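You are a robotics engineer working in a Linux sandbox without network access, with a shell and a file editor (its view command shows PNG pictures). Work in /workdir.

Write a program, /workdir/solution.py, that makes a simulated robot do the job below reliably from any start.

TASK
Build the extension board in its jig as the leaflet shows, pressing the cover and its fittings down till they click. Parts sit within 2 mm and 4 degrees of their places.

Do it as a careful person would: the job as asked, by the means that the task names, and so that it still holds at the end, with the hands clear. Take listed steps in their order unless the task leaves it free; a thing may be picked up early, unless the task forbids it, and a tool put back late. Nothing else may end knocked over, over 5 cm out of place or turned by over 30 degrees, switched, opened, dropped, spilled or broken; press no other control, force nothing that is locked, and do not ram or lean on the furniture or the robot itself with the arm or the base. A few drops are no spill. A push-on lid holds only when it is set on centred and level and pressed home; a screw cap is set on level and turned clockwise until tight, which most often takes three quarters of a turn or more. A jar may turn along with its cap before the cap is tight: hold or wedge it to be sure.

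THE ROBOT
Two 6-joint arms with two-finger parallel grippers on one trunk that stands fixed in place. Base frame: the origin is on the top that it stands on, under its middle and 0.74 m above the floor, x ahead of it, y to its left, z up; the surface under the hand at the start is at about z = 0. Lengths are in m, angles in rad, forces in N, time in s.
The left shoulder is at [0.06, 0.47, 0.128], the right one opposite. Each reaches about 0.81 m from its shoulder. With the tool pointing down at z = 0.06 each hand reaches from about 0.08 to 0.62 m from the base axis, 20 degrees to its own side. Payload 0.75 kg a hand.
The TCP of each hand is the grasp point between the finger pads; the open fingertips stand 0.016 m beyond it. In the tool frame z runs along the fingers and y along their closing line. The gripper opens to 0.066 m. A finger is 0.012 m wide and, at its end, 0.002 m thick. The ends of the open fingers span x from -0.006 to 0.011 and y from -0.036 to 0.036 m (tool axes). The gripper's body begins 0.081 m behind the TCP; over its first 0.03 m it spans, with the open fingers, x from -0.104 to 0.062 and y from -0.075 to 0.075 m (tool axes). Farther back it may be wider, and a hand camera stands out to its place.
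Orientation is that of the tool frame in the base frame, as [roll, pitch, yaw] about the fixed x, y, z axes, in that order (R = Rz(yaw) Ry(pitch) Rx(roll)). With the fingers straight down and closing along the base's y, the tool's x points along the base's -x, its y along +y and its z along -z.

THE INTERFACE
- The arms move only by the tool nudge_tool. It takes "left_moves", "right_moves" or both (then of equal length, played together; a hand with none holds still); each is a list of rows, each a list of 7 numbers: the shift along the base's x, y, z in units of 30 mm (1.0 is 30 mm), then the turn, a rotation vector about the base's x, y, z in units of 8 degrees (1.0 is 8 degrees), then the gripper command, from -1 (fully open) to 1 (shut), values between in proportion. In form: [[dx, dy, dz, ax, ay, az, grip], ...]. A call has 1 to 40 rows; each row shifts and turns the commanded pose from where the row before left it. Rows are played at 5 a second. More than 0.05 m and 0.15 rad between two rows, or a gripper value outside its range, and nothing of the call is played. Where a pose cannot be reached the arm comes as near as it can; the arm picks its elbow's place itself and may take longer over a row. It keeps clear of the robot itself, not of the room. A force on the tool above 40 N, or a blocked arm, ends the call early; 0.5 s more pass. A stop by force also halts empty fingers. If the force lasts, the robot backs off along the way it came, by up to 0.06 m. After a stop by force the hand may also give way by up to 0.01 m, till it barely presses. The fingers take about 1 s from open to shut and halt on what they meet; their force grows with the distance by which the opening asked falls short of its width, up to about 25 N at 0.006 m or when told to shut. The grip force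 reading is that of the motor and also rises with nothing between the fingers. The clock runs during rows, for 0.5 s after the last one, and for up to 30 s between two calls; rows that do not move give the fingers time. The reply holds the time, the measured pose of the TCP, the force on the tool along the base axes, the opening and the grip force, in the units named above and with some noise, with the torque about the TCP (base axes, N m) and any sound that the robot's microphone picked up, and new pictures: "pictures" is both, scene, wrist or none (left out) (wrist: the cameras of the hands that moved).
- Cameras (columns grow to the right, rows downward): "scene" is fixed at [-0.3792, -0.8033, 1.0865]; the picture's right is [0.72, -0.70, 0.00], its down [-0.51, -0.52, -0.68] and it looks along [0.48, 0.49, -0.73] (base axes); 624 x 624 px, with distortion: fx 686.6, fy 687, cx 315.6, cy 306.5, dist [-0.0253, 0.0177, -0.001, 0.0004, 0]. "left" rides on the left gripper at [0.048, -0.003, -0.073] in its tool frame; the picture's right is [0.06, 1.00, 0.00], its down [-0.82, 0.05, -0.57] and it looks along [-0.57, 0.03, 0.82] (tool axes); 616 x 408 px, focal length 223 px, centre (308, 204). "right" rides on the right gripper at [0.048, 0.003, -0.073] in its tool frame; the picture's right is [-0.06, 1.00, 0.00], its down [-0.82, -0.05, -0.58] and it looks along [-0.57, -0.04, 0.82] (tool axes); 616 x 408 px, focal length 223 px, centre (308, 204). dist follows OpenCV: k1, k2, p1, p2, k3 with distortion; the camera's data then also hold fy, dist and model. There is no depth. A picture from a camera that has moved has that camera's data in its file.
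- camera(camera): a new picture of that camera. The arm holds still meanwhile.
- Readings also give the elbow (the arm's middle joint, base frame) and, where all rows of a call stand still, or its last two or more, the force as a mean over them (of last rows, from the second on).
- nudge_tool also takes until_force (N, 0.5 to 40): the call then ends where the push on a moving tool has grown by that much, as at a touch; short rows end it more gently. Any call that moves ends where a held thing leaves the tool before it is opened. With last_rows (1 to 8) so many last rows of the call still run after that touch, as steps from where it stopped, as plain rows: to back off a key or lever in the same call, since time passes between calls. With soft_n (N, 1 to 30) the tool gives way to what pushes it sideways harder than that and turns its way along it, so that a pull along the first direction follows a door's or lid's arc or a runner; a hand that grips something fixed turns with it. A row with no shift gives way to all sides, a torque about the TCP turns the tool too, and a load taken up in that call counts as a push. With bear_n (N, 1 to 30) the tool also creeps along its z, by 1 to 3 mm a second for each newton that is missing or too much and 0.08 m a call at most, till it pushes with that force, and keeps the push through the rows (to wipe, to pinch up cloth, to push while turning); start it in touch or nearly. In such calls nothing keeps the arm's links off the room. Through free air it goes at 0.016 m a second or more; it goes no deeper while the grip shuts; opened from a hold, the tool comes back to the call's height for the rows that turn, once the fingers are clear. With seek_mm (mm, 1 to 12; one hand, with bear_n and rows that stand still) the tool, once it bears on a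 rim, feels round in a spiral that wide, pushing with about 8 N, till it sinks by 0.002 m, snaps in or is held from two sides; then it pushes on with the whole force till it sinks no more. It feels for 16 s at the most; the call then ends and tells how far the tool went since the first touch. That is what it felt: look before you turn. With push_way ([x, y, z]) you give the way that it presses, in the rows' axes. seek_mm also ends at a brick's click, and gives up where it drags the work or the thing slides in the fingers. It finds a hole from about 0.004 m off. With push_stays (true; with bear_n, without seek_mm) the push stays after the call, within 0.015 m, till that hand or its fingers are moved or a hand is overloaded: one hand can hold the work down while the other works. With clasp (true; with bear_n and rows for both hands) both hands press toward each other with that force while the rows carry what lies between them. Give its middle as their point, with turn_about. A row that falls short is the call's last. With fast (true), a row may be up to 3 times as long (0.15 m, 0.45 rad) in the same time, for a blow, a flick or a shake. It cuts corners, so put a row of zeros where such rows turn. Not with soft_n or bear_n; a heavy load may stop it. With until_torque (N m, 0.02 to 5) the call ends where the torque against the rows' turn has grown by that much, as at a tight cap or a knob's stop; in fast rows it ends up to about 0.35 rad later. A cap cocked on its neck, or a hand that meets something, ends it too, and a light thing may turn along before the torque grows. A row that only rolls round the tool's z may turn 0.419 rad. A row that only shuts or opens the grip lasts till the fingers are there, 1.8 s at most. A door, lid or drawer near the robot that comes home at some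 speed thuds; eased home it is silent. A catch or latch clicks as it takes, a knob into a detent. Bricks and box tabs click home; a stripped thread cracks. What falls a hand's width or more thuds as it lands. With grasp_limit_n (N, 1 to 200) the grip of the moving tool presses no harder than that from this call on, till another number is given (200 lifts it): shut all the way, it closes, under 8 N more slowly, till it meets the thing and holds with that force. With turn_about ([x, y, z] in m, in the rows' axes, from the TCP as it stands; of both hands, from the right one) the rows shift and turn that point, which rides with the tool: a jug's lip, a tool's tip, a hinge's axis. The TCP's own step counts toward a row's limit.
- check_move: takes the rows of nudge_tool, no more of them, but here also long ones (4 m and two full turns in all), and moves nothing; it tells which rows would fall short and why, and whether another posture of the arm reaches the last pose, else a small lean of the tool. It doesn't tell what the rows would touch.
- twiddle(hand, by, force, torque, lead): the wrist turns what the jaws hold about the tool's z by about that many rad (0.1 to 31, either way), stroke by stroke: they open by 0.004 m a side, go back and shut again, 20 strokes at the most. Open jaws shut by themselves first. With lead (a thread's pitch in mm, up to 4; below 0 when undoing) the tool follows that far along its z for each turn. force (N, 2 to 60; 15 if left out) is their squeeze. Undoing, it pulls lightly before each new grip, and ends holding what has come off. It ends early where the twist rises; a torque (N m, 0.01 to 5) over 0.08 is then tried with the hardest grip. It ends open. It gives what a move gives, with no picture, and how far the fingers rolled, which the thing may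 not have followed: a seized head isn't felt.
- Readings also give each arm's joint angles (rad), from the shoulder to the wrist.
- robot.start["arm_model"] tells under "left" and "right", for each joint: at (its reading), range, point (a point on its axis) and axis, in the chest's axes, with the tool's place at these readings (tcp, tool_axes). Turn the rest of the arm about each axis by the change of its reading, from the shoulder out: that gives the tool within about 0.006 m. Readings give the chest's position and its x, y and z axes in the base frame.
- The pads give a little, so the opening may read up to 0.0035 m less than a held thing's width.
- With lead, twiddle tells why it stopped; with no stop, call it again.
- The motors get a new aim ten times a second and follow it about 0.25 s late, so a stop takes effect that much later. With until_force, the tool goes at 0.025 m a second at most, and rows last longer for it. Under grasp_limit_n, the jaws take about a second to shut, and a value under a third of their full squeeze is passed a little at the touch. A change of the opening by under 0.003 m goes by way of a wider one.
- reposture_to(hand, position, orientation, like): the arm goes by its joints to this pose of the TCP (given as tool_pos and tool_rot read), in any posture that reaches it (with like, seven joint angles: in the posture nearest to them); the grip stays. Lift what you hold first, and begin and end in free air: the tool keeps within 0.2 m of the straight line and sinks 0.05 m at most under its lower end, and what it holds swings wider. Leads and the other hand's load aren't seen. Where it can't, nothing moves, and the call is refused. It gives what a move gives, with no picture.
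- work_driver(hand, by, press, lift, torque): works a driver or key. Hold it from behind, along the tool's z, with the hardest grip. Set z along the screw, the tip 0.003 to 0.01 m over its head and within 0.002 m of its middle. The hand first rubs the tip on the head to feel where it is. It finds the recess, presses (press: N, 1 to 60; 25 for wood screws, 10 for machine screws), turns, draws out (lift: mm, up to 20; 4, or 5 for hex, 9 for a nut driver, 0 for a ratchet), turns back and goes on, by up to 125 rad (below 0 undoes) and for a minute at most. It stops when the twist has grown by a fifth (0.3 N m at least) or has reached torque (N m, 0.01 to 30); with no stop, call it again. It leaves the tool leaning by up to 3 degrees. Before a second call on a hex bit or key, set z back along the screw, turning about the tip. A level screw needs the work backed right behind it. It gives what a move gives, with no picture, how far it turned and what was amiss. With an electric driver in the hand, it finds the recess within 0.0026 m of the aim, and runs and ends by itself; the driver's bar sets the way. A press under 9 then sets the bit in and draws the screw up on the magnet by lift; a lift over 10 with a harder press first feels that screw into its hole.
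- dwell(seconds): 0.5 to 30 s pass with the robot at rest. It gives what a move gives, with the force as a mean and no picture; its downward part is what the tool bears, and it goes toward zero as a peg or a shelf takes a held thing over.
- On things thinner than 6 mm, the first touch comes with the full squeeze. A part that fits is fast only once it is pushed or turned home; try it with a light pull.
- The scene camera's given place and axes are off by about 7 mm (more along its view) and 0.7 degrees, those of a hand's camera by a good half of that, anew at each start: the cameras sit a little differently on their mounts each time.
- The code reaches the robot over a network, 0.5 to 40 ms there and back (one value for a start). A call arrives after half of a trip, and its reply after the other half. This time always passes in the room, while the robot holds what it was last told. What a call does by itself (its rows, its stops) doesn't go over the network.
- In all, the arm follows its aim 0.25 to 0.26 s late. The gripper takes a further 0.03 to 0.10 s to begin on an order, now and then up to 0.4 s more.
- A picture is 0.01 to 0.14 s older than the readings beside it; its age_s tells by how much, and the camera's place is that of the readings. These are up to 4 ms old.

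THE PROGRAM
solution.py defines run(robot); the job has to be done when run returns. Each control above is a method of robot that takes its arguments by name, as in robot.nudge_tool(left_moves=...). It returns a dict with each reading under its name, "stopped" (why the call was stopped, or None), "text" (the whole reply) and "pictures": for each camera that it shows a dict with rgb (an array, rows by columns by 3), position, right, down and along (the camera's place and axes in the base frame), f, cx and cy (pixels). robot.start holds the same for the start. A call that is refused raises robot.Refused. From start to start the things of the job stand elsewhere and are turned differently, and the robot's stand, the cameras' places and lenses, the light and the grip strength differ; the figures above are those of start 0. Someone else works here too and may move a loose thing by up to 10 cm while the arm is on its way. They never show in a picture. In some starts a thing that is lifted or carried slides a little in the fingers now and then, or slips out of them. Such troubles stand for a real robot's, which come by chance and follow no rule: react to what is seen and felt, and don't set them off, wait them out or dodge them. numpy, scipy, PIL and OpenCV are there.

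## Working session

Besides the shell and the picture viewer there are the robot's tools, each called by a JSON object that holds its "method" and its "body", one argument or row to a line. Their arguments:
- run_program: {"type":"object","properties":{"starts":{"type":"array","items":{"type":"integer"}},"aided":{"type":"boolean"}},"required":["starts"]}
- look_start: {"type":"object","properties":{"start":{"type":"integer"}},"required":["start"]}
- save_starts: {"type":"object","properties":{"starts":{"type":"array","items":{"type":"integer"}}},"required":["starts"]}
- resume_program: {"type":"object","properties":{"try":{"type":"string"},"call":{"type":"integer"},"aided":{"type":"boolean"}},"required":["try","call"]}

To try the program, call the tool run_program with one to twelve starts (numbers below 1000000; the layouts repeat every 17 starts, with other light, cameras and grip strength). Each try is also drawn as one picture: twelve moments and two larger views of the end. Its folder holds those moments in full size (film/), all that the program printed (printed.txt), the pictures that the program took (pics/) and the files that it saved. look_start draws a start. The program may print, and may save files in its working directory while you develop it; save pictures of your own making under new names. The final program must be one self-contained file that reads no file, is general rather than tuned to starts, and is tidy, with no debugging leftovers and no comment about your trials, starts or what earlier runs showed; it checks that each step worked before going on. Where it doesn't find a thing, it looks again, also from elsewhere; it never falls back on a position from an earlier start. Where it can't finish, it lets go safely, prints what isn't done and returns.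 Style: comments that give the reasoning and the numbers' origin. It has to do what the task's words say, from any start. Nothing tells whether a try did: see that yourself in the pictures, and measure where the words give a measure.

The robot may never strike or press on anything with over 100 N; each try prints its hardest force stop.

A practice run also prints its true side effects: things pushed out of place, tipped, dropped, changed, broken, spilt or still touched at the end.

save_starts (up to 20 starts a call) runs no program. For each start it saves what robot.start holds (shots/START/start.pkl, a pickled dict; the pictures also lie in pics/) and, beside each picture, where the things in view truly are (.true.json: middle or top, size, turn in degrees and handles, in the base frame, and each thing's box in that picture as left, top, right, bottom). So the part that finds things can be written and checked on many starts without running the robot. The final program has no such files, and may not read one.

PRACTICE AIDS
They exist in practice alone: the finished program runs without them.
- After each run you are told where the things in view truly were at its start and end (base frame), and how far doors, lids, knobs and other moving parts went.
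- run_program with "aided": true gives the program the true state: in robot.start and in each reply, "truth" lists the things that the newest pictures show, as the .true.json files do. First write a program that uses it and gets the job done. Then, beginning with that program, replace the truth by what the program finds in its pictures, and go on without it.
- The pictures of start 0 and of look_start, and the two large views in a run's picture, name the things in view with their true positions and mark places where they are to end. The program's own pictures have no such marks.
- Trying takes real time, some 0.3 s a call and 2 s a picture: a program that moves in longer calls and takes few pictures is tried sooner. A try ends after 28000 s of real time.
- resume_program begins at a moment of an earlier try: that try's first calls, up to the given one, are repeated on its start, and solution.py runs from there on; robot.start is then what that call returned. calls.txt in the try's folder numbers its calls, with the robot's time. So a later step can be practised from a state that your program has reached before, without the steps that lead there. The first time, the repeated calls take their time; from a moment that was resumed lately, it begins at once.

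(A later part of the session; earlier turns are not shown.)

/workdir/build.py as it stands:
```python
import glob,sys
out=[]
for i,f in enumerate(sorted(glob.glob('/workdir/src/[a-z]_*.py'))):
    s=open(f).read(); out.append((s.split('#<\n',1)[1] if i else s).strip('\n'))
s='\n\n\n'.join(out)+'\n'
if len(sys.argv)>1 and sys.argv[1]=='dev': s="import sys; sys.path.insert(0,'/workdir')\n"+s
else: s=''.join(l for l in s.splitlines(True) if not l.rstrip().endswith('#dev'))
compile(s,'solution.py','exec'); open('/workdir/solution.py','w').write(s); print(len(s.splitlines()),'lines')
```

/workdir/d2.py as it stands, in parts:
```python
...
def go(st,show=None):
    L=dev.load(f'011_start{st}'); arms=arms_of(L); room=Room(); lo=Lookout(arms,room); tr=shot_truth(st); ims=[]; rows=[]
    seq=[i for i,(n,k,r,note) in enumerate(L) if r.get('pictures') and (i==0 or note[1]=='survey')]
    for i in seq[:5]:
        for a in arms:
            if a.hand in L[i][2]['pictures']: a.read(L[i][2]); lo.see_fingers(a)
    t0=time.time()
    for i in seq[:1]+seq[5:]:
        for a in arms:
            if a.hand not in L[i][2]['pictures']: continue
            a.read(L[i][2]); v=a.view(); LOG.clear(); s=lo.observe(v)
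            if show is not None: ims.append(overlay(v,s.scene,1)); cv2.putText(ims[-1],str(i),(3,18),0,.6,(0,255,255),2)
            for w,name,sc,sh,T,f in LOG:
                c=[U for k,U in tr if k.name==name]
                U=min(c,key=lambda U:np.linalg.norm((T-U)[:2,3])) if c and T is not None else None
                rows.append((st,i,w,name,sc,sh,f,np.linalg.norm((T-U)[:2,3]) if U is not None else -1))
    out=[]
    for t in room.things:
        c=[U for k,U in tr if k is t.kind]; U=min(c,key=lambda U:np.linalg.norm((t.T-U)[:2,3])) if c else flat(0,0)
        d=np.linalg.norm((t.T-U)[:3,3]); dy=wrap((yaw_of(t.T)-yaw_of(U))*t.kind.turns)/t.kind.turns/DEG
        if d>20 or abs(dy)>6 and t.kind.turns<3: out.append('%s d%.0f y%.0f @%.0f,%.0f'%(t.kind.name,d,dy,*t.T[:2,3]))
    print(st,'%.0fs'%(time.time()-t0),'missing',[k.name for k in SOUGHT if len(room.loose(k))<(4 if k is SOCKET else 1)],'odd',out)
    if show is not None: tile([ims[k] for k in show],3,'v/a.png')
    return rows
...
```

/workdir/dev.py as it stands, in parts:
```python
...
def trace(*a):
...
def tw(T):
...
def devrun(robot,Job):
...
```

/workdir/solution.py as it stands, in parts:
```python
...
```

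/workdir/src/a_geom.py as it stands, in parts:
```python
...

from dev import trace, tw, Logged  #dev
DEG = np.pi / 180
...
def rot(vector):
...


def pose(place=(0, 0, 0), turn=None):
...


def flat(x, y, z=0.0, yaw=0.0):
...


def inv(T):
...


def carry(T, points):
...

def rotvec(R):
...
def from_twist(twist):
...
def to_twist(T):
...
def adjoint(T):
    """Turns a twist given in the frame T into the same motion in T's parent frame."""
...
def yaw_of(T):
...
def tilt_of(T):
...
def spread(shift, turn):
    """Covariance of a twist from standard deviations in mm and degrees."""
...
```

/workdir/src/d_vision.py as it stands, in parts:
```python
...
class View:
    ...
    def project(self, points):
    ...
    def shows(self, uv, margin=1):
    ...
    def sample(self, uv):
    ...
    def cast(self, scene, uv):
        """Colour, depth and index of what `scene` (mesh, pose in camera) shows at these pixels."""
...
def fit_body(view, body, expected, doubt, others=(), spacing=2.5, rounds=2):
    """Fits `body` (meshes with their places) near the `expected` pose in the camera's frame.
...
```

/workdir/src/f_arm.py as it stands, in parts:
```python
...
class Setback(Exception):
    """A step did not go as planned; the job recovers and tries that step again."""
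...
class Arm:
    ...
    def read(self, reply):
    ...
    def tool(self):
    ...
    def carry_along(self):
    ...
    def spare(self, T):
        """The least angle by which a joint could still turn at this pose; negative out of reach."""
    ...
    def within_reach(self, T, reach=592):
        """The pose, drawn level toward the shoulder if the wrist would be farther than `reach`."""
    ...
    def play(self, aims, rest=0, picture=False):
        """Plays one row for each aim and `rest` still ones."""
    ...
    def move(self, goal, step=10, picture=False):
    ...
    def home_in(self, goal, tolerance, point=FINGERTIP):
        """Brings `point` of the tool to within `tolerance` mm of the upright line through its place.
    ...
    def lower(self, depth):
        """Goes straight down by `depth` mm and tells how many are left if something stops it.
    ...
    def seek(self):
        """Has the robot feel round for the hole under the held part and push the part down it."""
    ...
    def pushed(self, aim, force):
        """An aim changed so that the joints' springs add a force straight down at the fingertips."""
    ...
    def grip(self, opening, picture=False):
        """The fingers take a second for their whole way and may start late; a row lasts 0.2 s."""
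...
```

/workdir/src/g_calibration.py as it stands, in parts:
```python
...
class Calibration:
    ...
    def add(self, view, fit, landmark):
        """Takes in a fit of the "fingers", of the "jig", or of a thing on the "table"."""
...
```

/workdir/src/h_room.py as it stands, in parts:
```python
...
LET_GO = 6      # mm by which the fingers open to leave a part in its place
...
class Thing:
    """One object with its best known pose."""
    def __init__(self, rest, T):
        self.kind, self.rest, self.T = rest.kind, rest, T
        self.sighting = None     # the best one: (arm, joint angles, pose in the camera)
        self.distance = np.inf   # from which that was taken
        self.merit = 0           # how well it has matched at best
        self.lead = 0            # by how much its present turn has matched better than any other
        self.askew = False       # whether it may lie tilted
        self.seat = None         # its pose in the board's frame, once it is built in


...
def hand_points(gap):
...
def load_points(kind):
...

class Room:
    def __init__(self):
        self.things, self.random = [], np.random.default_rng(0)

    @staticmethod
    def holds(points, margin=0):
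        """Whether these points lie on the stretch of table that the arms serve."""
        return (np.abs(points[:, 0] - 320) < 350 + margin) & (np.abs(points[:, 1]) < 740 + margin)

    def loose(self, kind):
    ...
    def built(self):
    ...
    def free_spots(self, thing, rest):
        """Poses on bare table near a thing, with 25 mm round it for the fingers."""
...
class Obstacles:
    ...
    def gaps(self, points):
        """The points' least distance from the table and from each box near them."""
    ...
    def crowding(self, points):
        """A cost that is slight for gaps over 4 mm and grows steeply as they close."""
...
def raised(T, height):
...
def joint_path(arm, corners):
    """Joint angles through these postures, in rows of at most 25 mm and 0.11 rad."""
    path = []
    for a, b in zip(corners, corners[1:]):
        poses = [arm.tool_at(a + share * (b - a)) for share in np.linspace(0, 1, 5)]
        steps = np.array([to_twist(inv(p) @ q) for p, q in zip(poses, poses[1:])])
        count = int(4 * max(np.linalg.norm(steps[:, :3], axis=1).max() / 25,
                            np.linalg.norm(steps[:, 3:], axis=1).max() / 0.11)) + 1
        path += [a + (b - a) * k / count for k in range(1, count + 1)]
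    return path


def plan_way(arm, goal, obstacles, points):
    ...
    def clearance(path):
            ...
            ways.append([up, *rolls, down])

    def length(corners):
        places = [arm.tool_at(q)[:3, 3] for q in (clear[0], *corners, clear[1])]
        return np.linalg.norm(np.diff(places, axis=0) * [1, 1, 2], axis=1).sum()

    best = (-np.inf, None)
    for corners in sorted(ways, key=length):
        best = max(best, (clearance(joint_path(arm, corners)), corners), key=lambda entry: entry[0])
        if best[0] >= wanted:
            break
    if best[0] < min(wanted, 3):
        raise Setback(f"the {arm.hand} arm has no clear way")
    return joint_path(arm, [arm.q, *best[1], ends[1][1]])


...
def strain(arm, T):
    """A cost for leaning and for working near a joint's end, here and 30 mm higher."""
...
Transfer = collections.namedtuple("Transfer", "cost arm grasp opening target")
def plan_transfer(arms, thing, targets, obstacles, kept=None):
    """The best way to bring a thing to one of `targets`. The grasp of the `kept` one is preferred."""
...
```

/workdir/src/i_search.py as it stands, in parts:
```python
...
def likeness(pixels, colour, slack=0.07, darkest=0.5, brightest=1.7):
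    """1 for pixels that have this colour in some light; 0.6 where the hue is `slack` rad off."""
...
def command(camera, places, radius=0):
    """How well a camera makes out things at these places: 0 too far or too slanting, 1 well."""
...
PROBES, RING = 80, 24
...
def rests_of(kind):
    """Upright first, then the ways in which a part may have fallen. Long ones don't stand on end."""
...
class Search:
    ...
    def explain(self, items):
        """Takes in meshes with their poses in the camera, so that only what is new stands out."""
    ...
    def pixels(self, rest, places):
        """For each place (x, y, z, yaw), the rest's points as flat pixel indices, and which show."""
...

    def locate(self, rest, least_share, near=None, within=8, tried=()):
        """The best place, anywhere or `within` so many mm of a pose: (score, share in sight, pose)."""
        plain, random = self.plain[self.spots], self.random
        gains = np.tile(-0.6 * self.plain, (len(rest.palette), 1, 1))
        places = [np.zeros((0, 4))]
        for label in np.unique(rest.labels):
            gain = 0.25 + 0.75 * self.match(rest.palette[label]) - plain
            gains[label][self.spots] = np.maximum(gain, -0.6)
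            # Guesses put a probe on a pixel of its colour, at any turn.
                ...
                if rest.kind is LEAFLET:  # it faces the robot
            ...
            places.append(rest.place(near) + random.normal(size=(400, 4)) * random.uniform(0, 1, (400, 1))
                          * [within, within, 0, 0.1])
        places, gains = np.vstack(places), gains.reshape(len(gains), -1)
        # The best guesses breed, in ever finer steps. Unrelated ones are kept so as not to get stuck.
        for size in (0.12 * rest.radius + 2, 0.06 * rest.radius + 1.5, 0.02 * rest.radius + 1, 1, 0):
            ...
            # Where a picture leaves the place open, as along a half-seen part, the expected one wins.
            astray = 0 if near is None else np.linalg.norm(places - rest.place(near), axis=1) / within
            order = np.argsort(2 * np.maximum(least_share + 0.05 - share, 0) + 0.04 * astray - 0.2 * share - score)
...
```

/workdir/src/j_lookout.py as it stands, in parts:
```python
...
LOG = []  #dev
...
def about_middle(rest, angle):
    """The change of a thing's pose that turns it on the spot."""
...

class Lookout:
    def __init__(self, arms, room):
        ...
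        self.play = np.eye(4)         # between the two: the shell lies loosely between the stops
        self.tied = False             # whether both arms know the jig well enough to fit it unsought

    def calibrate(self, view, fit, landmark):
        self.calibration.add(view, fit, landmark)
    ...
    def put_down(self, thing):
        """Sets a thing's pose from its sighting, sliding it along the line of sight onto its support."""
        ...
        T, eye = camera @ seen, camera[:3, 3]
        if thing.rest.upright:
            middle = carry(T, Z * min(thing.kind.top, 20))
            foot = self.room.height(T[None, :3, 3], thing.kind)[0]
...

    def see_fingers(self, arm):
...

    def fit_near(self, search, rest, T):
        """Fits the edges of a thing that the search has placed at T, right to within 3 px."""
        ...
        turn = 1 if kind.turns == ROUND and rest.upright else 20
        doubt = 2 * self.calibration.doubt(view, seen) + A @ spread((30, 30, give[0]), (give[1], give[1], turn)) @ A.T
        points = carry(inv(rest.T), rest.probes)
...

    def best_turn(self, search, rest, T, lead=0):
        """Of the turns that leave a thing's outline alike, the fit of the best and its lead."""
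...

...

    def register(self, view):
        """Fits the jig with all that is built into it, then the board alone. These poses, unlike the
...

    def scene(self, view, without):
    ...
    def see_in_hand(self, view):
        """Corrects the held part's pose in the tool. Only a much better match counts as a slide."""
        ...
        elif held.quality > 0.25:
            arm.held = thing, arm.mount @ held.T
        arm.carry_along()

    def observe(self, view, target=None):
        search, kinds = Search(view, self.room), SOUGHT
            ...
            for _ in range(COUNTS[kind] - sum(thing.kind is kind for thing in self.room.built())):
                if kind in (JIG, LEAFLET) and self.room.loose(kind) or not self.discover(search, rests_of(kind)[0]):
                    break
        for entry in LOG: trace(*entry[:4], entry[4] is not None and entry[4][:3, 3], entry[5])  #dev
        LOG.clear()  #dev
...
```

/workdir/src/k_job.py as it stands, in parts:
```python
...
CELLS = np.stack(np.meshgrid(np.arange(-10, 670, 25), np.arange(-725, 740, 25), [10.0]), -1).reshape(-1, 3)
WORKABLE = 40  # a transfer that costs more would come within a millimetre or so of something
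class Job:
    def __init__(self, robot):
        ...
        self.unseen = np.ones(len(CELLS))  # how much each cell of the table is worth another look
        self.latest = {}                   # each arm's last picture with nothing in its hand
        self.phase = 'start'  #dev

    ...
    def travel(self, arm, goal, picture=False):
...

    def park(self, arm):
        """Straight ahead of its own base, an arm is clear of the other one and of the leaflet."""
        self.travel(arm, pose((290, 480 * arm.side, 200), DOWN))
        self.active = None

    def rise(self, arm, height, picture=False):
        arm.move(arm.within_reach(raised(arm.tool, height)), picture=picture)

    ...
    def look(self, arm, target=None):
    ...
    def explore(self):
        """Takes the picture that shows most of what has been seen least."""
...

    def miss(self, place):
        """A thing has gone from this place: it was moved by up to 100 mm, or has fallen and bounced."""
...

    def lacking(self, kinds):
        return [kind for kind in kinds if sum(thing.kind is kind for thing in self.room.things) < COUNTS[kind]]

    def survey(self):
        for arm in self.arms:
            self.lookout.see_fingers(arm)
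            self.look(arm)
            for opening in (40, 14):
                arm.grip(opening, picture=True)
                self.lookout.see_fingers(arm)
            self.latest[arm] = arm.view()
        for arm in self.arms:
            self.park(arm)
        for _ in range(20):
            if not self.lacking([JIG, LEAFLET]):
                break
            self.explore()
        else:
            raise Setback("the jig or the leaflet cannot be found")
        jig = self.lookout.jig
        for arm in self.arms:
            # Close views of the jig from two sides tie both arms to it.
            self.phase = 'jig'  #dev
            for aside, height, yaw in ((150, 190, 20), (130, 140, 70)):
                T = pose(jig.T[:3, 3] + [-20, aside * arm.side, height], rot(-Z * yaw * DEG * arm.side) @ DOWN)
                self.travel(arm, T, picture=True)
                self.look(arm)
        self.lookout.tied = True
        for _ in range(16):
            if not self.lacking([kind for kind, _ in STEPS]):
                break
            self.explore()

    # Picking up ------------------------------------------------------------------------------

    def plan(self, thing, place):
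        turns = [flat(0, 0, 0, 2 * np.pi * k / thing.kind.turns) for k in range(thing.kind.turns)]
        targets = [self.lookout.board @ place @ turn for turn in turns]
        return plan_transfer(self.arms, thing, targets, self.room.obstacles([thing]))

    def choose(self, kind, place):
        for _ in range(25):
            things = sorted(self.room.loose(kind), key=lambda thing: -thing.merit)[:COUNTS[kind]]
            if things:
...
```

```bash
cd /workdir && cat > ed.py <<'E'
def sub(f,a,b,n=1):
    f='/workdir/src/'+f; s=open(f).read(); assert s.count(a)>=1,(f,a); open(f,'w').write(s.replace(a,b,n))
def between(f,a,b,new):
    f='/workdir/src/'+f; s=open(f).read(); i=s.index(a); j=s.index(b,i) if b else len(s); open(f,'w').write(s[:i]+new+s[j:])
E
python - <<'E'
from ed import *
f='h_room.py'
sub(f,'''        count = int(4 * max(np.linalg.norm(steps[:, :3], axis=1).max() / 25,
                            np.linalg.norm(steps[:, 3:], axis=1).max() / 0.11)) + 1
        path += [a + (b - a) * k / count for k in range(1, count + 1)]
    return path
''','''        count = int(4 * max(np.linalg.norm(steps[:, :3], axis=1).max() / 25,
                            np.linalg.norm(steps[:, 3:], axis=1).max() / 0.11) + 0.99)
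        path += [a + (b - a) * k / count for k in range(1, count + 1)]
    return path or corners[-1:]
''')
sub(f,'''        best = max(best, (clearance(joint_path(arm, corners)), corners), key=lambda entry: entry[0])
''','''        room = clearance(joint_path(arm, [clear[0], *corners, clear[1]]))
        best = max(best, (room, corners), key=lambda entry: entry[0])
''')
f='j_lookout.py'
sub(f,'''class Lookout:''','''def turned_like(kind, T, model):
    """Of the poses that cannot be told from T, the one nearest to `model`."""
    yaw, step = yaw_of(inv(T) @ model), 2 * np.pi / kind.turns
    return T @ flat(0, 0, 0, yaw if kind.turns == ROUND else step * round(yaw / step))


Find = collections.namedtuple("Find", "merit rest fit lead askew")


class Lookout:''')
sub(f,'''to fit it unsought
''','''to fit it unsought
        self.fallen = set()           # the kinds of which one may lie any way up
''')
sub(f,'        if thing.rest.upright:\n            middle','        if not thing.askew:\n            middle')
between(f,'    def fit_near(','        doubt = 2 * self.calibration.doubt(view, seen) +','''    def rests(self, kind):
        return rests_of(kind) if kind in self.fallen else rests_of(kind)[:1]

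    def askew(self, rest, T):
        """Whether a thing may lie tilted at this pose: on its side, or fallen against another."""
        kind = rest.kind
        return not rest.upright or kind in self.fallen and (
            self.room.obstacles(self.room.loose(kind)).gaps(carry(T, load_points(kind)))[1:] < 3).any()

    def fit_near(self, search, rest, T, askew):
        """Fits the edges of a thing that the search has placed at T, right to within 3 px."""
        view, kind = search.view, rest.kind
        seen, A = inv(view.camera) @ T, adjoint(inv(rest.T))
        height = (T @ inv(rest.T))[2, 3]
        give = (6 if height > 1 else 3, 10) if askew else (2, 1) if height > 1 else (0.2, 0.2)  # height, tilt
        turn = 1 if kind.turns == ROUND and rest.upright else 20
''')
between(f,'    def best_turn(','    def register(','''    def appraise(self, search, rest, score, T, lead=0):
        """Fits a thing at those turns that leave its outline alike. Returns the best, if it convinces.

        `lead` is by how much the given turn has beaten the others before.
        """
        kind, askew = rest.kind, self.askew(rest, T)
        count = (4 if kind is SOCKET and abs(rest.T[2, 2]) > 0.9
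                 else 2 if kind in (JIG, SHELL, COVER, SWITCH) and rest.upright else 1)
        fits = [self.fit_near(search, rest, T @ about_middle(rest, 2 * np.pi * k / count), askew) for k in range(count)]
        merits = [fit.quality * np.sqrt(fit.count) for fit in fits] + [0]
        merits[0] += lead
        fit, lead = fits[np.argmax(merits[:-1])], np.diff(sorted(merits))[-1]
        # The limits lie between the values of true things and of what they can be mistaken for.
        least, total = {JIG: 0.35, FUSE: 0.45, BLOCK: 0.4}.get(kind, 0.3), 0.8
        if kind in STRIPS.values():  # thin, and its brass glints; only the tab tells which one it is
            least, total = 0.12, 0.62 if kind is STRIPS["black"] else 0.45
            tab = search.view.project(carry(fit.T, kind.grip_at + [[x, 0, z] for x in (-4, 0, 4) for z in (0, 4)]))
            match = likeness(search.view.sample(tab[None])[0], kind.mesh.colours[-1], 0.14, 0.3, 2)
            if (match * search.view.shows(tab)).mean() < 0.35:
                least = 1
        good = fit.quality > least and score + fit.quality > total and (kind is not JIG or lead > 1)
        LOG.append(['fit' if good else 'reject', kind.name, rests_of(kind).index(rest), score, fit.quality, fit.count, lead, T[:3, 3]])  #dev
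        # Most things stand upright, so another rest has to match clearly better.
        return Find(score + fit.quality + 0.05 * rest.upright, rest, fit, lead, askew) if good else None

    def adopt(self, search, thing, find):
        view, kind, fit = search.view, thing.kind, find.fit
        seen = turned_like(kind, fit.T, inv(view.camera) @ thing.T) if find.rest.upright else fit.T
        thing.rest, thing.askew, thing.lead = find.rest, find.askew, find.lead
        thing.distance, thing.merit = np.linalg.norm(seen[:3, 3]), max(thing.merit, find.merit)
        thing.confirmed = view, find.merit
        search.explain([(kind.mesh, seen)])
        if kind is JIG:
            self.calibrate(view, fit, "jig")
            return
        thing.sighting = view.arm, view.q, seen
        self.put_down(thing)
        if (kind.radius > 28 and kind not in STRIPS.values() and kind is not LEAFLET and not thing.askew
                and thing.T[2, 3] < 1 and fit.quality > 0.45 and fit.count > 40):
            self.calibrate(view, fit, "table")

    def check(self, search, thing, closely):
        """Looks for a known thing near its place. It is forgotten if that place is plainly empty."""
        view, rest, kind = search.view, thing.rest, thing.kind
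        place, seen = rest.place(thing.T)[None], inv(view.camera) @ thing.T
        in_sight, clear = search.pixels(rest, place)[1][0, :PROBES].mean(), command(view.camera, place, rest.radius)[0]
        if in_sight > 0.2 and clear > 0:
            error = np.sqrt(np.trace(self.calibration.doubt(view, seen, "jig")[:3, :3])) if self.jig else 20
            within, finds = min(6 + 1.5 * error + thing.distance / 80 + 6 * thing.askew, 40), []
            score, share, T = search.locate(rest, min(0.8 * in_sight, 0.6), thing.T, within)
            shift = np.linalg.norm((rest.place(T) - place[0])[:2]) if score > 0.15 else np.inf
            there = shift < 2.5 * within
            if there:
                found = inv(view.camera) @ T
                if shift < 5 and score > 0.4:
                    seen = found
                if share > 0.3 and (closely or shift > 8 or score < 0.4 or kind.radius > 100
                                    or np.linalg.norm(found[:3, 3]) < 0.85 * thing.distance):
                    finds.append(self.appraise(search, rest, score, T, thing.lead))
                    there = score > 0.5
            if closely and kind in self.fallen:  # from afar, its way up and its turn may have been mistaken
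                for other in rests_of(kind):
                    score, share, T = search.locate(other, 0.6, flat(*place[0]) @ other.T, within, any_turn=True)
                    if score > 0.25:
                        finds.append(self.appraise(search, other, score, T))
            if any(finds):
                return self.adopt(search, thing, max(filter(None, finds), key=lambda find: find.merit))
            if not there and in_sight > 0.7 and clear > 0.7 and kind is not JIG:
                probes = carry(seen @ inv(rest.T), rest.probes)
                if (view.cast(search.scene, view.project(probes))[1] > probes[:, 2] - 12).mean() > 0.8:
                    LOG.append(['lost', kind.name, score, share, thing.T[:3, 3]])  #dev
                    return self.room.things.remove(thing)
        search.explain([(kind.mesh, seen)])

    def discover(self, search, kind):
        """Looks for a thing that is not known yet, and tells whether one was found."""
        least_share, finds = 0.3 if kind is LEAFLET else 0.5 if kind.radius > 100 else 0.75, []
        for rest in self.rests(kind):
            tried = []
            for _ in range(3 if rest.upright else 2):
                score, share, T = search.locate(rest, least_share, tried=tried)
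                if score < 0.25:
                    break
                tried.append(T)
                find = share >= least_share and self.appraise(search, rest, score, T)
                # One more than there should be is either one that has been moved, or the truer find.
                if find and (sum(thing.kind is kind for thing in self.room.things) < COUNTS[kind] or any(
                        np.linalg.norm((thing.T - T)[:2, 3]) < 130 or thing.merit < find.merit
                        for thing in self.room.loose(kind))):
                    finds.append(find)
                    break
        if not finds:
            return False
        find = max(finds, key=lambda find: find.merit)
        thing = Thing(find.rest, search.view.camera @ find.fit.T)
        # Two parts cannot fill the same space: the one that matches this picture better is kept.
        for other in [other for other in self.room.things if other.seat is None and overlap(thing, other)]:
            if other.confirmed[0] is search.view and other.confirmed[1] >= find.merit:
                return False
            LOG.append(['lost to overlap', other.kind.name, other.T[:3, 3]])  #dev
            self.room.things.remove(other)
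        LOG.append(['new', kind.name, rests_of(kind).index(find.rest), find.merit, thing.T[:3, 3]])  #dev
        self.room.things.append(thing)
        if kind is JIG:
            self.jig, self.calibration.state[24:] = thing, (*thing.T[:2, 3], yaw_of(thing.T))
        self.adopt(search, thing, find)
        return True

''')
sub(f,'not self.discover(search, rests_of(kind)[0]):','not self.discover(search, kind):')
sub(f,"        for entry in LOG: trace(*entry[:4], entry[4] is not None and entry[4][:3, 3], entry[5])  #dev","        for entry in LOG: trace(*entry)  #dev")
sub(f,'''    def observe(self''','''    def in_place(self, view, thing):
        """Whether a picture shows a part at its seat, and not better at some pose beside it."""
        self.register(view)
        seen = inv(view.camera) @ thing.T
        there, beside = (fit_body(view, thing.kind.body, seen, doubt, self.scene(view, [thing]))
                         for doubt in (spread((0.5, 0.5, 0.7), 0.4), spread(3, 4)))
        trace('seat', thing.kind.name, there.quality, beside.quality, there.count, tw(inv(seen) @ there.T), tw(inv(seen) @ beside.T))  #dev
        return there.count > 30 and there.quality > max(
            0.2 if thing.kind in STRIPS.values() else 0.3, beside.quality - 0.1)

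    def observe(self''')
f='h_room.py'
sub(f,'''        self.lead = 0  ''','''        self.confirmed = None, 0  # the last picture that it was fitted to, and how well it matched
        self.lead = 0  ''')
sub(f,'''class Room:''','''def overlap(a, b):
    """Whether two parts are taken to lie deep in each other."""
    def share(inner, outer):
        mesh, points = outer.kind.mesh, carry(inv(outer.T) @ inner.T @ inv(inner.rest.T), inner.rest.probes - 3 * Z)
        return ((points > mesh.low - 3) & (points < mesh.high + 1)).all(1).mean()

    stacked = a.kind is not b.kind and (a.kind in (SHELL, COVER) or b.kind in (SHELL, COVER))
    return bool(a.kind.grips and b.kind.grips) and not stacked and max(share(a, b), share(b, a)) > 0.4


class Room:''')
f='i_search.py'
sub(f,'within=8, tried=()):','within=8, tried=(), any_turn=False):')
sub(f,'''                          * [within, within, 0, 0.1])
''','''                          * [within, within, 0, 0.1])
            places[-1][:, 3] += any_turn * random.uniform(-np.pi, np.pi, 400)
''')
sub(f,'''astray = 0 if near is None else np.linalg.norm(places - rest.place(near), axis=1) / within''','''astray = 0 if near is None else np.linalg.norm((places - rest.place(near))[:, :2], axis=1) / within''')

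f='k_job.py'
between(f,'    def park(self','    def rise(self','''    def park(self, arm):
        """Straight ahead of its own base, an arm is clear of the other one and of the leaflet."""
        self.travel(arm, pose((290, 480 * arm.side, 200), DOWN))
        self.active = None

''')
sub(f,'''        self.latest = {}  ''','''        self.done = 0                      # how many of the steps
        self.latest = {}  ''')
between(f,'    def miss(self','    def lacking(self','''    def look_down(self, arm, place, height, yaw):
        """Brings the hand over a place, turned as nearly as can be by `yaw`, for a picture of it."""
        obstacles = self.room.obstacles()
        for turn in sorted(np.arange(-5, 7) * 30 * DEG, key=abs):
            T = pose(np.r_[place[:2], height], rot(Z * (yaw + turn)) @ DOWN) @ pose(-15 * X)
            T = arm.within_reach(T)
            if arm.spare(T) > 0.05 and obstacles.gaps(carry(T, hand_points(WIDEST))).min() > 12:
                return self.travel(arm, T, picture=True)

    def miss(self, place):
        """A thing has gone from this place: it was moved by up to 100 mm, or has fallen and bounced."""
        distance = np.linalg.norm((CELLS - place)[:, :2], axis=1)
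        self.unseen = np.maximum(self.unseen, 0.02 + 5 * np.exp(-0.5 * (distance / 80) ** 2))

''')
between(f,'    def survey(self',None,'''    def survey(self):
        for arm in self.arms:
            self.lookout.see_fingers(arm)
            self.look(arm)
            for opening in (40, 14):
                arm.grip(opening, picture=True)
                self.lookout.see_fingers(arm)
            self.latest[arm] = arm.view()
        for arm in self.arms:
            self.park(arm)
        for _ in range(20):
            if not self.lacking([JIG, LEAFLET]):
                break
            self.explore()
        else:
            raise Setback("the jig or the leaflet cannot be found")
        jig = self.lookout.jig
        for arm in self.arms:
            # Close views of the jig from two sides tie both arms to it.
            self.phase = 'jig'  #dev
            for aside, height, yaw in ((150, 190, 20), (130, 140, 70)):
                T = pose(jig.T[:3, 3] + [-20, aside * arm.side, height], rot(-Z * yaw * DEG * arm.side) @ DOWN)
                self.travel(arm, T, picture=True)
                self.look(arm)
        self.lookout.tied = True
        for _ in range(16):
            if not self.lacking([kind for kind, _ in STEPS]):
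                break
            self.explore()

    # Picking up ------------------------------------------------------------------------------

    def plan(self, thing, place, kept=None):
        """A transfer to its place if that can be done; else to a free spot, upright if possible."""
        kind, obstacles, best = thing.kind, self.room.obstacles([thing]), Transfer(np.inf, *[None] * 4)
        if thing.rest.upright and place is not None:
            turns = [flat(0, 0, 0, 2 * np.pi * k / kind.turns) for k in range(kind.turns)]
            best = plan_transfer(self.arms, thing, [self.lookout.board @ place @ turn for turn in turns], obstacles, kept)
        sides = [rest for rest in rests_of(kind) if abs(rest.T[2, 2]) < 0.5 and not thing.rest.upright]
        for rests in (rests_of(kind)[:1], sides):
            if best.cost > WORKABLE:
                spots = [T for rest in rests for T in self.room.free_spots(thing, rest)]
                other = plan_transfer(self.arms, thing, spots, obstacles, kept)
                best = other if other.cost < best.cost / 2 else best
        return best

    def choose(self, kind, place):
        for looks in range(25):
            things = sorted(self.room.loose(kind), key=lambda thing: -thing.merit)[:COUNTS[kind]]
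            if len(things) > 1:
                # Of several, the most awkward goes first, while there is most room round its place.
                costs = [self.plan(thing, place).cost for thing in things]
                return things[np.argmax([cost if cost < WORKABLE else -min(cost, 1e9) for cost in costs])]
            if things:
                return things[0]
            if looks == 2:
                self.lookout.fallen.add(kind)
            self.explore()
        raise Setback(f"the {kind.name} cannot be found")

    def approach(self, thing, place):
        """Looks at a thing from above, then from close by, planning anew after each picture.

        Returns the plan and the thing's pose as measured from the last place.
        """
        kind, plan, view = thing.kind, None, None
        for _ in range(8):
            plan = self.plan(thing, place, plan)
            if plan.cost > (10 * WORKABLE if view else np.finfo(float).max):
                raise Setback(f"the {kind.name} cannot be taken where it lies")
            arm, T = plan.arm, thing.T @ plan.grasp.tool
            trace('plan', kind.name, arm.hand, plan.cost, plan.opening, thing.T[:3, 3], tw(inv(pose(turn=DOWN)) @ plan.grasp.tool), plan.target[:3, 3])  #dev
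            if (T @ arm.mount)[2, 2] > -0.5:  # the camera would look along the table
                T = pose(carry(T, FINGERTIP), rot(Z * yaw_of(T @ pose(turn=DOWN))) @ DOWN) @ pose(-FINGERTIP)
            close = arm.within_reach(raised(T, headroom(thing, T) + 8))
            # The camera looks back past the fingers, so a long part shows whole only from ahead.
            high = arm.within_reach(raised(close, 42) if kind.radius < 100 else raised(close, 90) @ pose(60 * X))
            if arm.spare(high) < 0 or self.room.obstacles().gaps(carry(high, hand_points(WIDEST))).min() < 8:
                high = arm.within_reach(raised(close, 42))
            arrived = [view and view.arm is arm and np.linalg.norm(off[:3]) < 18 and np.linalg.norm(off[3:]) < 10 * DEG
                       for off in (to_twist(inv(station) @ arm.tool) for station in (high, close))]
            if arrived[1]:
                break
            self.phase = 'close' if arrived[0] else 'hover'  #dev
            arm.opening = plan.opening
            if arrived[0]:
                arm.move(close, picture=True)
            else:
                self.travel(arm, high, picture=True)
            where, view = thing.T[:3, 3], self.look(arm, thing)
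            if thing not in self.room.things or thing.confirmed[0] is not view and not arrived[0]:
                self.room.things = [other for other in self.room.things if other is not thing]
                self.miss(where)
                raise Setback(f"the {kind.name} is not where it was")
        else:
            raise Setback(f"the pictures disagree about the {kind.name}")
        T = view.camera @ thing.sighting[2] if thing.confirmed[0] is view else thing.T
        return plan, T if thing.askew else flat(*T[:3, 3], yaw_of(T))

    def pick(self, thing, plan, T):
        kind, arm, grasp = thing.kind, plan.arm, plan.grasp
        goal, above = T @ grasp.tool, headroom(thing, thing.T @ grasp.tool)
        self.phase = 'descend'  #dev
        arm.opening = plan.opening
        if np.linalg.norm(rotvec(inv(arm.tool)[:3, :3] @ goal[:3, :3])) > 12 * DEG:
            self.travel(arm, raised(goal, above + 25))
        arm.home_in(raised(goal, above + 4), 1, FINGERTIP)
        if arm.lower((arm.tool - goal)[2, 3]) > 3.5:
            raise Setback(f"the fingers do not get down beside the {kind.name}")
        arm.grip(0, picture=True)
        trace('grasp', arm.gap, tw(inv(goal) @ arm.tool), T[2, 3] - thing.T[2, 3])  #dev
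        if abs(arm.gap + 1 - grasp.width) > 2.5:  # the pads give by about 1 mm
            self.lookout.fallen.add(kind)
            raise Setback(f"the {kind.name} is not between the fingers")
        # The pads centre the part and lay it flat between them; the rest of the miss remains.
        tips = pose(FINGERTIP)
        miss = to_twist(inv(arm.tool @ tips) @ goal @ tips) * [1, 0, 1, 0, 1, 0]
        arm.held, arm.width = (thing, tips @ from_twist(miss) @ inv(grasp.tool @ tips)), arm.gap
        thing.sighting, thing.distance = None, np.inf
        self.lookout.see_in_hand(arm.view())  #dev
        self.phase = 'lift'  #dev
        self.rise(arm, 35, picture=True)
        self.lookout.see_in_hand(arm.view())

    # Putting down ----------------------------------------------------------------------------

    def let_go(self, arm):
        self.phase = 'open'  #dev
        arm.opening, arm.held = arm.gap, None
        arm.grip(min(arm.gap + 1 + LET_GO, WIDEST))

    def set_down(self, arm, target=None):
        """Puts the held part on the table, at `target` or at a free spot, to be taken afresh."""
        self.phase = 'aside'  #dev
        thing, in_tool = arm.held
        rests, obstacles = rests_of(thing.kind), self.room.obstacles([thing])
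        if target is None:
            spots = self.room.free_spots(thing, thing.rest)
            costs = [strain(arm, T @ inv(in_tool)) + obstacles.crowding(carry(T @ inv(in_tool), hand_points(arm.gap + 8)))
                     + np.linalg.norm((T - thing.T)[:2, 3]) / 200 for T in spots]
            if min(costs, default=np.inf) == np.inf:
                raise Setback(f"there is no free spot for the {thing.kind.name}")
            target = spots[np.argmin(costs)]
        self.travel(arm, raised(target, 30) @ inv(in_tool), picture=True)
        self.lookout.see_in_hand(arm.view())
        goal = target @ inv(arm.held[1])
        arm.home_in(raised(goal, 7), 2.5)
        arm.lower((arm.tool - goal)[2, 3] + 0.5)
        self.let_go(arm)
        thing.rest = max(rests, key=lambda rest: rest.T[2, :3] @ target[2, :3])
        thing.T, thing.askew, thing.lead = flat(*thing.rest.place(thing.T)[[0, 1]], 0, thing.rest.place(thing.T)[3]) @ thing.rest.T, not thing.rest.upright, 0
        thing.distance = 300
        self.lookout.fallen.add(thing.kind)
        self.rise(arm, headroom(thing, arm.tool) + 25)

    def insert(self, arm, place):
        """Lowers the held part into its place, to just short of its catch if it has one."""
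        thing, lookout = arm.held[0], self.lookout
        kind = thing.kind

        def over(height):
            return lookout.board @ raised(place, height) @ inv(arm.held[1])

        def height():
            return (inv(lookout.board @ place) @ thing.T)[2, 3]

        def take_aim():
            view = arm.view()
            lookout.see_in_hand(view)
            lookout.register(view)

        self.phase = 'carry'  #dev
        self.travel(arm, over(kind.depth + 25), picture=True)
        take_aim()
        for attempt in range(4):
            self.phase = 'near'  #dev
            arm.move(over(kind.depth + 11), picture=True)
            take_aim()
            self.phase = 'insert'  #dev
            arm.home_in(over(kind.depth + 3.5), 0.35, arm.held[1][:3, 3])
            trace('over', tw(inv(lookout.board @ place) @ thing.T))  #dev
            arm.lower(height() - 2.5 * kind.clicks)
            trace('in', tw(inv(lookout.board @ place) @ thing.T), arm.heard.split())  #dev
            if height() > kind.depth - 4.5:
                arm.seek()
                trace('in', tw(inv(lookout.board @ place) @ thing.T), arm.heard.split())  #dev
            if height() < kind.depth - 4.5:
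                lookout.see_in_hand(arm.view())
            if height() < kind.depth - 4.5:
                return
            trace('EV blocked', kind.name)  #dev
            self.rise(arm, 22)
        raise Setback(f"the {kind.name} does not go in")

    def press(self, arm, thing):
        """Presses on a part with the shut fingers, ever harder, till it is heard to snap in."""
        self.phase = 'press'  #dev
        top = carry(thing.T, [-16 * (thing.kind is COVER), 0, thing.kind.top])  # a bar between two windows
        touch = pose(top, arm.tool[:3, :3]) @ pose(-FINGERTIP)
        arm.grip(0)
        arm.home_in(raised(touch, 7), 1)
        arm.lower((arm.tool - touch)[2, 3] - 2)
        aim = arm.aim
        for force in (3, 7, 11, 16, 0, 7, 16, 22):
            arm.play([arm.pushed(aim, force)], 2)
            trace('press', force, carry(inv(thing.T) @ arm.tool, FINGERTIP) - [0, 0, thing.kind.top], arm.heard.split())  #dev
            if latched(arm.heard):
                break
        arm.play([aim], 1)
        arm.move(arm.within_reach(raised(touch, 35)))

    def seat(self, arm, thing, place):
        """Leaves a part in its place, checks that it lies there, and presses it home."""
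        kind = thing.kind
        self.let_go(arm)
        thing.seat, thing.T = place, self.lookout.board @ place
        try:
            self.phase = 'verify'  #dev
            self.rise(arm, headroom(thing, arm.tool) + 15, picture=True)
            if not self.lookout.in_place(arm.view(), thing):
                arm.opening = WIDEST
                self.rise(arm, 30, picture=True)
                if not self.lookout.in_place(arm.view(), thing) and not latched(arm.heard):
                    raise Setback(f"the {kind.name} does not lie in its place")
            if kind.clicks and not latched(arm.heard):
                self.press(arm, thing)
                if not latched(arm.heard):
                    raise Setback(f"the {kind.name} does not click")
        except Setback:
            thing.seat, thing.askew, thing.distance = None, True, 300
            self.lookout.fallen.add(kind)
            raise

    # The steps -------------------------------------------------------------------------------

    def build_in(self, kind, place):
        thing = self.choose(kind, place)
        plan, T = self.approach(thing, place)
        self.pick(thing, plan, T)
        arm, seat = plan.arm, inv(self.lookout.board) @ plan.target
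        if np.linalg.norm((seat - place)[:3, 3]) > 10:
            self.set_down(arm, plan.target)
            raise Setback(f"the {kind.name} had to be put down and taken another way")
        place, arm.heard = turned_like(kind, place, seat), ""
        try:
            self.insert(arm, place)
        except Setback:
            # One that slips out just over its place may have dropped into it.
            if arm.holds() or np.linalg.norm((thing.T - self.lookout.board @ place)[:2, 3]) > 5:
                raise
        self.seat(arm, thing, place)
        if not self.room.loose(kind) or COUNTS[kind] == 1:
            self.lookout.fallen.discard(kind)
        if sum(other.kind is kind for other in self.room.built()) == COUNTS[kind]:
            self.room.things = [other for other in self.room.things if other not in self.room.loose(kind)]

    def recover(self):
        """Empties the hand, gets it clear and looks at what has become of the part."""
        self.phase = 'recover'  #dev
        arm = self.active
        if arm is None:
            return
        if arm.holds():
            self.rise(arm, 25)
            return self.set_down(arm)
        thing = arm.held and arm.held[0]
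        if arm.opening == 0:
            self.let_go(arm)
        self.rise(arm, max(75 - arm.tool[2, 3], 15))
        if thing:
            self.room.things.remove(thing)
            self.lookout.fallen.add(thing.kind)
            self.miss(thing.T[:3, 3])
            arm.opening = WIDEST
            for height, turn in ((130, 0), (170, QUARTER), (170, -QUARTER)):
                if self.lacking([thing.kind]):
                    self.look_down(arm, thing.T[:3, 3], height + thing.kind.radius / 2, yaw_of(arm.tool @ pose(turn=DOWN)) + turn)
                    self.look(arm)
        else:
            self.look(arm)

    def attempt(self, step, *arguments, tries=14):
        """Tries a step, recovering from each setback. Returns the last one if it never succeeds."""
        trouble = None
        for _ in range(tries):
            trace('==', self.kind, self.arms[0].reply['time'])  #dev
            try:
                if trouble:
                    self.recover()
                return step(*arguments)
            except (Setback, self.arms[0].robot.Refused) as setback:
                trace('EV setback', self.kind, self.phase, setback)  #dev
                trouble = setback
        return trouble

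    def stand_clear(self):
        if self.active and self.active.held:
            self.recover()
        if self.active:
            self.park(self.active)

    def run(self):
        trouble = self.attempt(self.survey, tries=3)
        while not trouble and self.done < len(STEPS):
            self.kind = STEPS[self.done][0].name  #dev
            trouble = self.attempt(self.build_in, *STEPS[self.done])
            self.done += not trouble
        self.kind = 'end'  #dev
        self.attempt(self.stand_clear, tries=3)
        if trouble:
            print(f"Stopped because {trouble}. Not built in:", ", ".join(kind.name for kind, _ in STEPS[self.done:]))


def headroom(thing, tool):
    """How far the fingertips have to rise from a tool pose to be over a thing's top."""
    top = carry(thing.T, thing.kind.mesh.corners)[:, 2].max()
    return top - carry(tool, FINGERTIP)[2] + 5 * np.sin(tilt_of(tool))


def latched(heard):
    """A catch snaps as it takes, and pops if it lets go again."""
    return heard.rfind("snap") > heard.rfind("pop")


def run(robot):
    return devrun(robot, Job)  #dev
    Job(robot).run()
from dev import devrun  #dev
''')
E
cat >> dev.py <<'E'
NAMES={'shell':'white lower shell','red strip':'red contact strip','green strip':'green contact strip','black strip':'black contact strip','cover':'blue cover','socket':'socket insert','switch':'switch module'}
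def truth_of(thing,reply):
    """truth minus belief of a thing: centre (base axes), yaw, true tilt"""
    k=thing.kind; c=thing.T[:3,:3]@((k.mesh.low+k.mesh.high)/2)+thing.T[:3,3]
    ts=[t for t in reply.get('truth') or () if t['name']==NAMES.get(k.name,k.name)]
    if not ts: return None
    t=min(ts,key=lambda t:np.linalg.norm(1000*np.array(t['centre'])-c)); T=thing.T
    per=360/k.turns; y=(t['yaw']-np.degrees(np.arctan2(T[1,0]-T[0,1],T[0,0]+T[1,1]))+per/2)%per-per/2
    return np.r_[1000*np.array(t['centre'])-c,y*(k.turns<3),t['tilt'],np.degrees(np.arccos(min(T[2,2],1)))]
E
python - <<'E'
from ed import *
sub('a_geom.py','from dev import trace, tw, Logged  #dev','from dev import trace, tw, truth_of  #dev')
sub('j_lookout.py','''            arm.held = thing, arm.mount @ held.T
        arm.carry_along()
''','''            arm.held = thing, arm.mount @ held.T
        arm.carry_along()
        trace('truth', truth_of(thing, arm.reply))  #dev
''')
sub('j_lookout.py','''        return there.count > 30''','''        trace('truth', truth_of(thing, view.arm.reply))  #dev
        return there.count > 30''')
E
export OMP_NUM_THREADS=1 OPENBLAS_NUM_THREADS=1
python - <<'E'
s=open('/workdir/d2.py').read()
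i=s.index('            for w,name,sc,sh,T,f in LOG'); j=s.index('    out=[]')
open('/workdir/d2.py','w').write(s[:i]+s[j:])
E
(python d2.py 1,2,3,4 0 & python d2.py 5,7,8,9 1; wait)
```

```text
5 15s missing ['pilot lens'] odd ['socket d7 y179 @457,-377', 'socket d8 y90 @510,-557']
7 17s missing ['terminal block'] odd ['switch d4 y179 @401,432']
8 16s missing [] odd []
9 17s missing ['black strip'] odd []
1 18s missing [] odd []
2 13s missing ['terminal block'] odd []
3 19s missing [] odd ['fuse holder d317 y2 @178,262']
4 17s missing ['red strip'] odd []
```

```bash
cd /workdir && python build.py dev && cat > ev.sh <<'E'
#!/bin/bash
# ev.sh RUNPREFIX : events of each start
for d in /workdir/runs/$1*; do echo "## $(basename $d) $(grep -c '==' $d/trace.txt) steps, last: $(grep '==' $d/trace.txt | tail -1) $(tail -1 $d/trace.txt) $(cat $d/printed.txt | head -2 | cut -c1-150)"; grep -E "^[0-9]+ (EV|lost)|Error|^  File" $d/trace.txt | grep -v "${3:-zzzz}" | cut -c1-150 | head -${2:-14}; done
E
chmod +x ev.sh
```

```text
2076 lines
```

{"method": "run_program", "body": {
  "starts": [17,18,19,20],
  "aided": true
}}

```text
start 17: the program ran to its end; ended at 2186 s after 903 calls; force stops 4, the hardest at 44 N; side effects: none; picture: runs/021_start17/film.png
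truly, at the start (base frame, m): white lower shell middle [0.281, 0.282, 0.011], turned -90.0 degrees; red contact strip middle [0.29, -0.361, 0.017], turned -87.0 degrees; green contact strip middle [0.322, -0.359, 0.017], turned -87.0 degrees; black contact strip middle [0.214, -0.405, 0.012], turned -87.0 degrees; terminal block middle [0.113, 0.043, 0.01], turned 57.0 degrees; blue cover middle [0.371, -0.031, 0.014], turned 99.0 degrees; socket insert middle [0.413, -0.527, 0.01], turned 1.0 degrees; socket insert middle [0.033, -0.188, 0.01], turned 9.0 degrees; socket insert middle [0.436, -0.344, 0.01], turned -104.0 degrees; socket insert middle [0.568, -0.358, 0.01], turned -127.0 degrees; switch module middle [0.214, 0.3, 0.011], turned -31.0 degrees; fuse holder middle [0.408, 0.237, 0.011], turned 43.0 degrees; pilot lens middle [0.401, 0.491, 0.01], turned -99.0 degrees; strip stand middle [0.29, -0.361, 0.006], turned -87.0 degrees; leaflet middle [0.565, -0.043, 0.133], turned -90.0 degrees; small parts stand middle [0.355, 0.345, 0.007], turned -90.0 degrees
truly, at the end (base frame, m): white lower shell middle [0.25, -0.023, 0.021], turned -90.0 degrees; blue cover middle [0.25, -0.025, 0.036], turned -90.0 degrees; socket insert middle [0.25, -0.032, 0.049], turned -90.0 degrees; socket insert middle [0.25, -0.078, 0.049], turned -90.0 degrees; socket insert middle [0.25, -0.124, 0.049], turned -90.0 degrees; socket insert middle [0.25, 0.014, 0.049], turned -90.0 degrees; switch module middle [0.251, 0.054, 0.051], turned 90.0 degrees; fuse holder middle [0.237, 0.084, 0.052], turned -52.0 degrees; pilot lens middle [0.264, 0.084, 0.051], turned -46.0 degrees; strip stand middle [0.286, -0.362, 0.006], turned -87.0 degrees; small parts stand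 middle [0.355, 0.345, 0.007], turned -90.0 degrees

start 18: the program ran to its end; ended at 158 s after 57 calls; force stops 0; side effects: none; picture: runs/021_start18/film.png
truly, at the start (base frame, m): white lower shell middle [0.228, 0.229, 0.011], turned -116.0 degrees; red contact strip middle [0.316, -0.316, 0.017], turned -89.0 degrees; green contact strip middle [0.393, -0.354, 0.012], turned 93.0 degrees; black contact strip middle [0.497, -0.498, 0.012], turned 150.0 degrees; terminal block middle [0.292, 0.477, 0.01], turned 24.0 degrees; blue cover middle [0.392, -0.065, 0.014], turned -92.0 degrees; socket insert middle [0.131, -0.222, 0.01], turned -117.0 degrees; socket insert middle [0.451, -0.305, 0.01], turned -19.0 degrees; socket insert middle [0.565, -0.265, 0.01], turned 15.0 degrees; socket insert middle [0.517, -0.398, 0.01], turned -16.0 degrees; switch module middle [0.484, 0.473, 0.011], turned -37.0 degrees; fuse holder middle [0.361, 0.17, 0.011], turned 16.0 degrees; pilot lens middle [0.484, 0.428, 0.01], turned -2.0 degrees; leaflet middle [0.569, 0.009, 0.133], turned -92.0 degrees; strip stand middle [0.316, -0.316, 0.006], turned -89.0 degrees; small parts stand middle [0.405, 0.345, 0.007], turned -90.0 degrees
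truly, at the end (base frame, m): white lower shell middle [0.232, 0.03, 0.02], turned -90.0 degrees; red contact strip middle [0.316, -0.316, 0.017], turned -89.0 degrees; green contact strip middle [0.393, -0.354, 0.012], turned 93.0 degrees; black contact strip middle [0.497, -0.498, 0.012], turned 150.0 degrees; terminal block middle [0.292, 0.477, 0.01], turned 24.0 degrees; blue cover middle [0.392, -0.065, 0.014], turned -92.0 degrees; socket insert middle [0.131, -0.222, 0.01], turned -117.0 degrees; socket insert middle [0.451, -0.305, 0.01], turned -19.0 degrees; socket insert middle [0.517, -0.398, 0.01], turned -16.0 degrees; switch module middle [0.484, 0.473, 0.011], turned -37.0 degrees; fuse holder middle [0.361, 0.17, 0.011], turned 16.0 degrees; pilot lens middle [0.484, 0.428, 0.01], turned -2.0 degrees; strip stand middle [0.316, -0.316, 0.006], turned -89.0 degrees; small parts stand middle [0.405, 0.345, 0.007], turned -90.0 degrees; white tray middle [0.235, 0.87, 0.013], turned -90.0 degrees
Stopped because the shell cannot be taken where it lies. Not built in: shell, red strip, green strip, black strip, terminal block, cover, socket, socket, socket, socket, switch, pilot lens, fuse holder

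start 19: the program ran to its end; ended at 507 s after 171 calls; force stops 0; side effects: none; picture: runs/021_start19/film.png
truly, at the start (base frame, m): white lower shell middle [0.222, 0.299, 0.011], turned -101.0 degrees; red contact strip middle [0.371, -0.49, 0.012], turned -21.0 degrees; green contact strip middle [0.363, -0.275, 0.017], turned -90.0 degrees; black contact strip middle [0.085, -0.266, 0.012], turned 75.0 degrees; terminal block middle [0.201, 0.082, 0.01], turned 115.0 degrees; blue cover middle [0.435, -0.025, 0.014], turned -96.0 degrees; socket insert middle [0.094, -0.072, 0.01], turned 169.0 degrees; socket insert middle [0.425, -0.224, 0.01], turned 89.0 degrees; socket insert middle [0.61, -0.306, 0.01], turned 98.0 degrees; socket insert middle [0.555, -0.24, 0.01], turned -107.0 degrees; switch module middle [0.512, 0.389, 0.011], turned 26.0 degrees; fuse holder middle [0.365, 0.176, 0.011], turned 136.0 degrees; pilot lens middle [0.343, 0.264, 0.01], turned 51.0 degrees; strip stand middle [0.33, -0.275, 0.006], turned -90.0 degrees; leaflet middle [0.617, 0.042, 0.133], turned -89.0 degrees; small parts stand middle [0.405, 0.395, 0.007], turned -90.0 degrees
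truly, at the end (base frame, m): white lower shell middle [0.3, 0.027, 0.021], turned -90.0 degrees; red contact strip middle [0.283, -0.005, 0.026], turned -90.0 degrees; green contact strip middle [0.299, -0.005, 0.026], turned -90.0 degrees; black contact strip middle [0.316, -0.005, 0.026], turned -90.0 degrees; terminal block middle [0.201, 0.082, 0.01], turned 115.0 degrees; blue cover middle [0.435, -0.025, 0.014], turned -96.0 degrees; socket insert middle [0.094, -0.072, 0.01], turned 169.0 degrees; socket insert middle [0.425, -0.224, 0.01], turned 89.0 degrees; socket insert middle [0.61, -0.306, 0.01], turned 98.0 degrees; socket insert middle [0.555, -0.24, 0.01], turned -107.0 degrees; switch module middle [0.512, 0.389, 0.011], turned 26.0 degrees; fuse holder middle [0.365, 0.176, 0.011], turned 136.0 degrees; pilot lens middle [0.343, 0.264, 0.01], turned 51.0 degrees; small parts stand middle [0.405, 0.395, 0.007], turned -90.0 degrees; strip stand middle [0.328, -0.276, 0.006], turned -90.0 degrees
Stopped because the terminal block is not where it was. Not built in: terminal block, cover, socket, socket, socket, socket, switch, pilot lens, fuse holder

start 20: the program ran to its end; ended at 2898 s after 937 calls; force stops 3, the hardest at 40 N; side effects: none; picture: runs/021_start20/film.png
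truly, at the start (base frame, m): white lower shell middle [0.333, 0.354, 0.011], turned -88.0 degrees; red contact strip middle [0.33, -0.275, 0.017], turned -90.0 degrees; green contact strip middle [0.363, -0.275, 0.017], turned -90.0 degrees; black contact strip middle [0.129, -0.244, 0.012], turned 106.0 degrees; terminal block middle [0.127, 0.169, 0.01], turned 163.0 degrees; blue cover middle [0.411, -0.019, 0.014], turned 96.0 degrees; socket insert middle [0.588, -0.245, 0.01], turned -81.0 degrees; socket insert middle [0.323, -0.439, 0.01], turned 41.0 degrees; socket insert middle [0.361, -0.522, 0.01], turned 166.0 degrees; socket insert middle [0.583, -0.335, 0.01], turned 47.0 degrees; switch module middle [0.401, 0.23, 0.011], turned 166.0 degrees; fuse holder middle [0.173, 0.264, 0.011], turned -30.0 degrees; pilot lens middle [0.408, 0.328, 0.01], turned 3.0 degrees; leaflet middle [0.621, 0.138, 0.133], turned -90.0 degrees; strip stand middle [0.33, -0.275, 0.006], turned -90.0 degrees; small parts stand middle [0.405, 0.395, 0.007], turned -90.0 degrees
truly, at the end (base frame, m): white lower shell middle [0.294, 0.086, 0.026], turned -96.0 degrees; red contact strip middle [0.266, -0.027, 0.034], turned -96.0 degrees; green contact strip middle [0.29, -0.013, 0.035], turned -94.0 degrees; black contact strip middle [0.332, 0.0, 0.014], turned -95.0 degrees; terminal block middle [0.127, 0.169, 0.01], turned 163.0 degrees; blue cover middle [0.411, -0.019, 0.014], turned 96.0 degrees; socket insert middle [0.588, -0.245, 0.01], turned -81.0 degrees; socket insert middle [0.323, -0.439, 0.01], turned 41.0 degrees; socket insert middle [0.361, -0.522, 0.01], turned 166.0 degrees; socket insert middle [0.583, -0.335, 0.01], turned 47.0 degrees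; small parts stand middle [0.405, 0.395, 0.007], turned -90.0 degrees; strip stand middle [0.329, -0.275, 0.006], turned -90.0 degrees
Stopped because the black strip is not where it was. Not built in: black strip, terminal block, cover, socket, socket, socket, socket, switch, pilot lens, fuse holder
```

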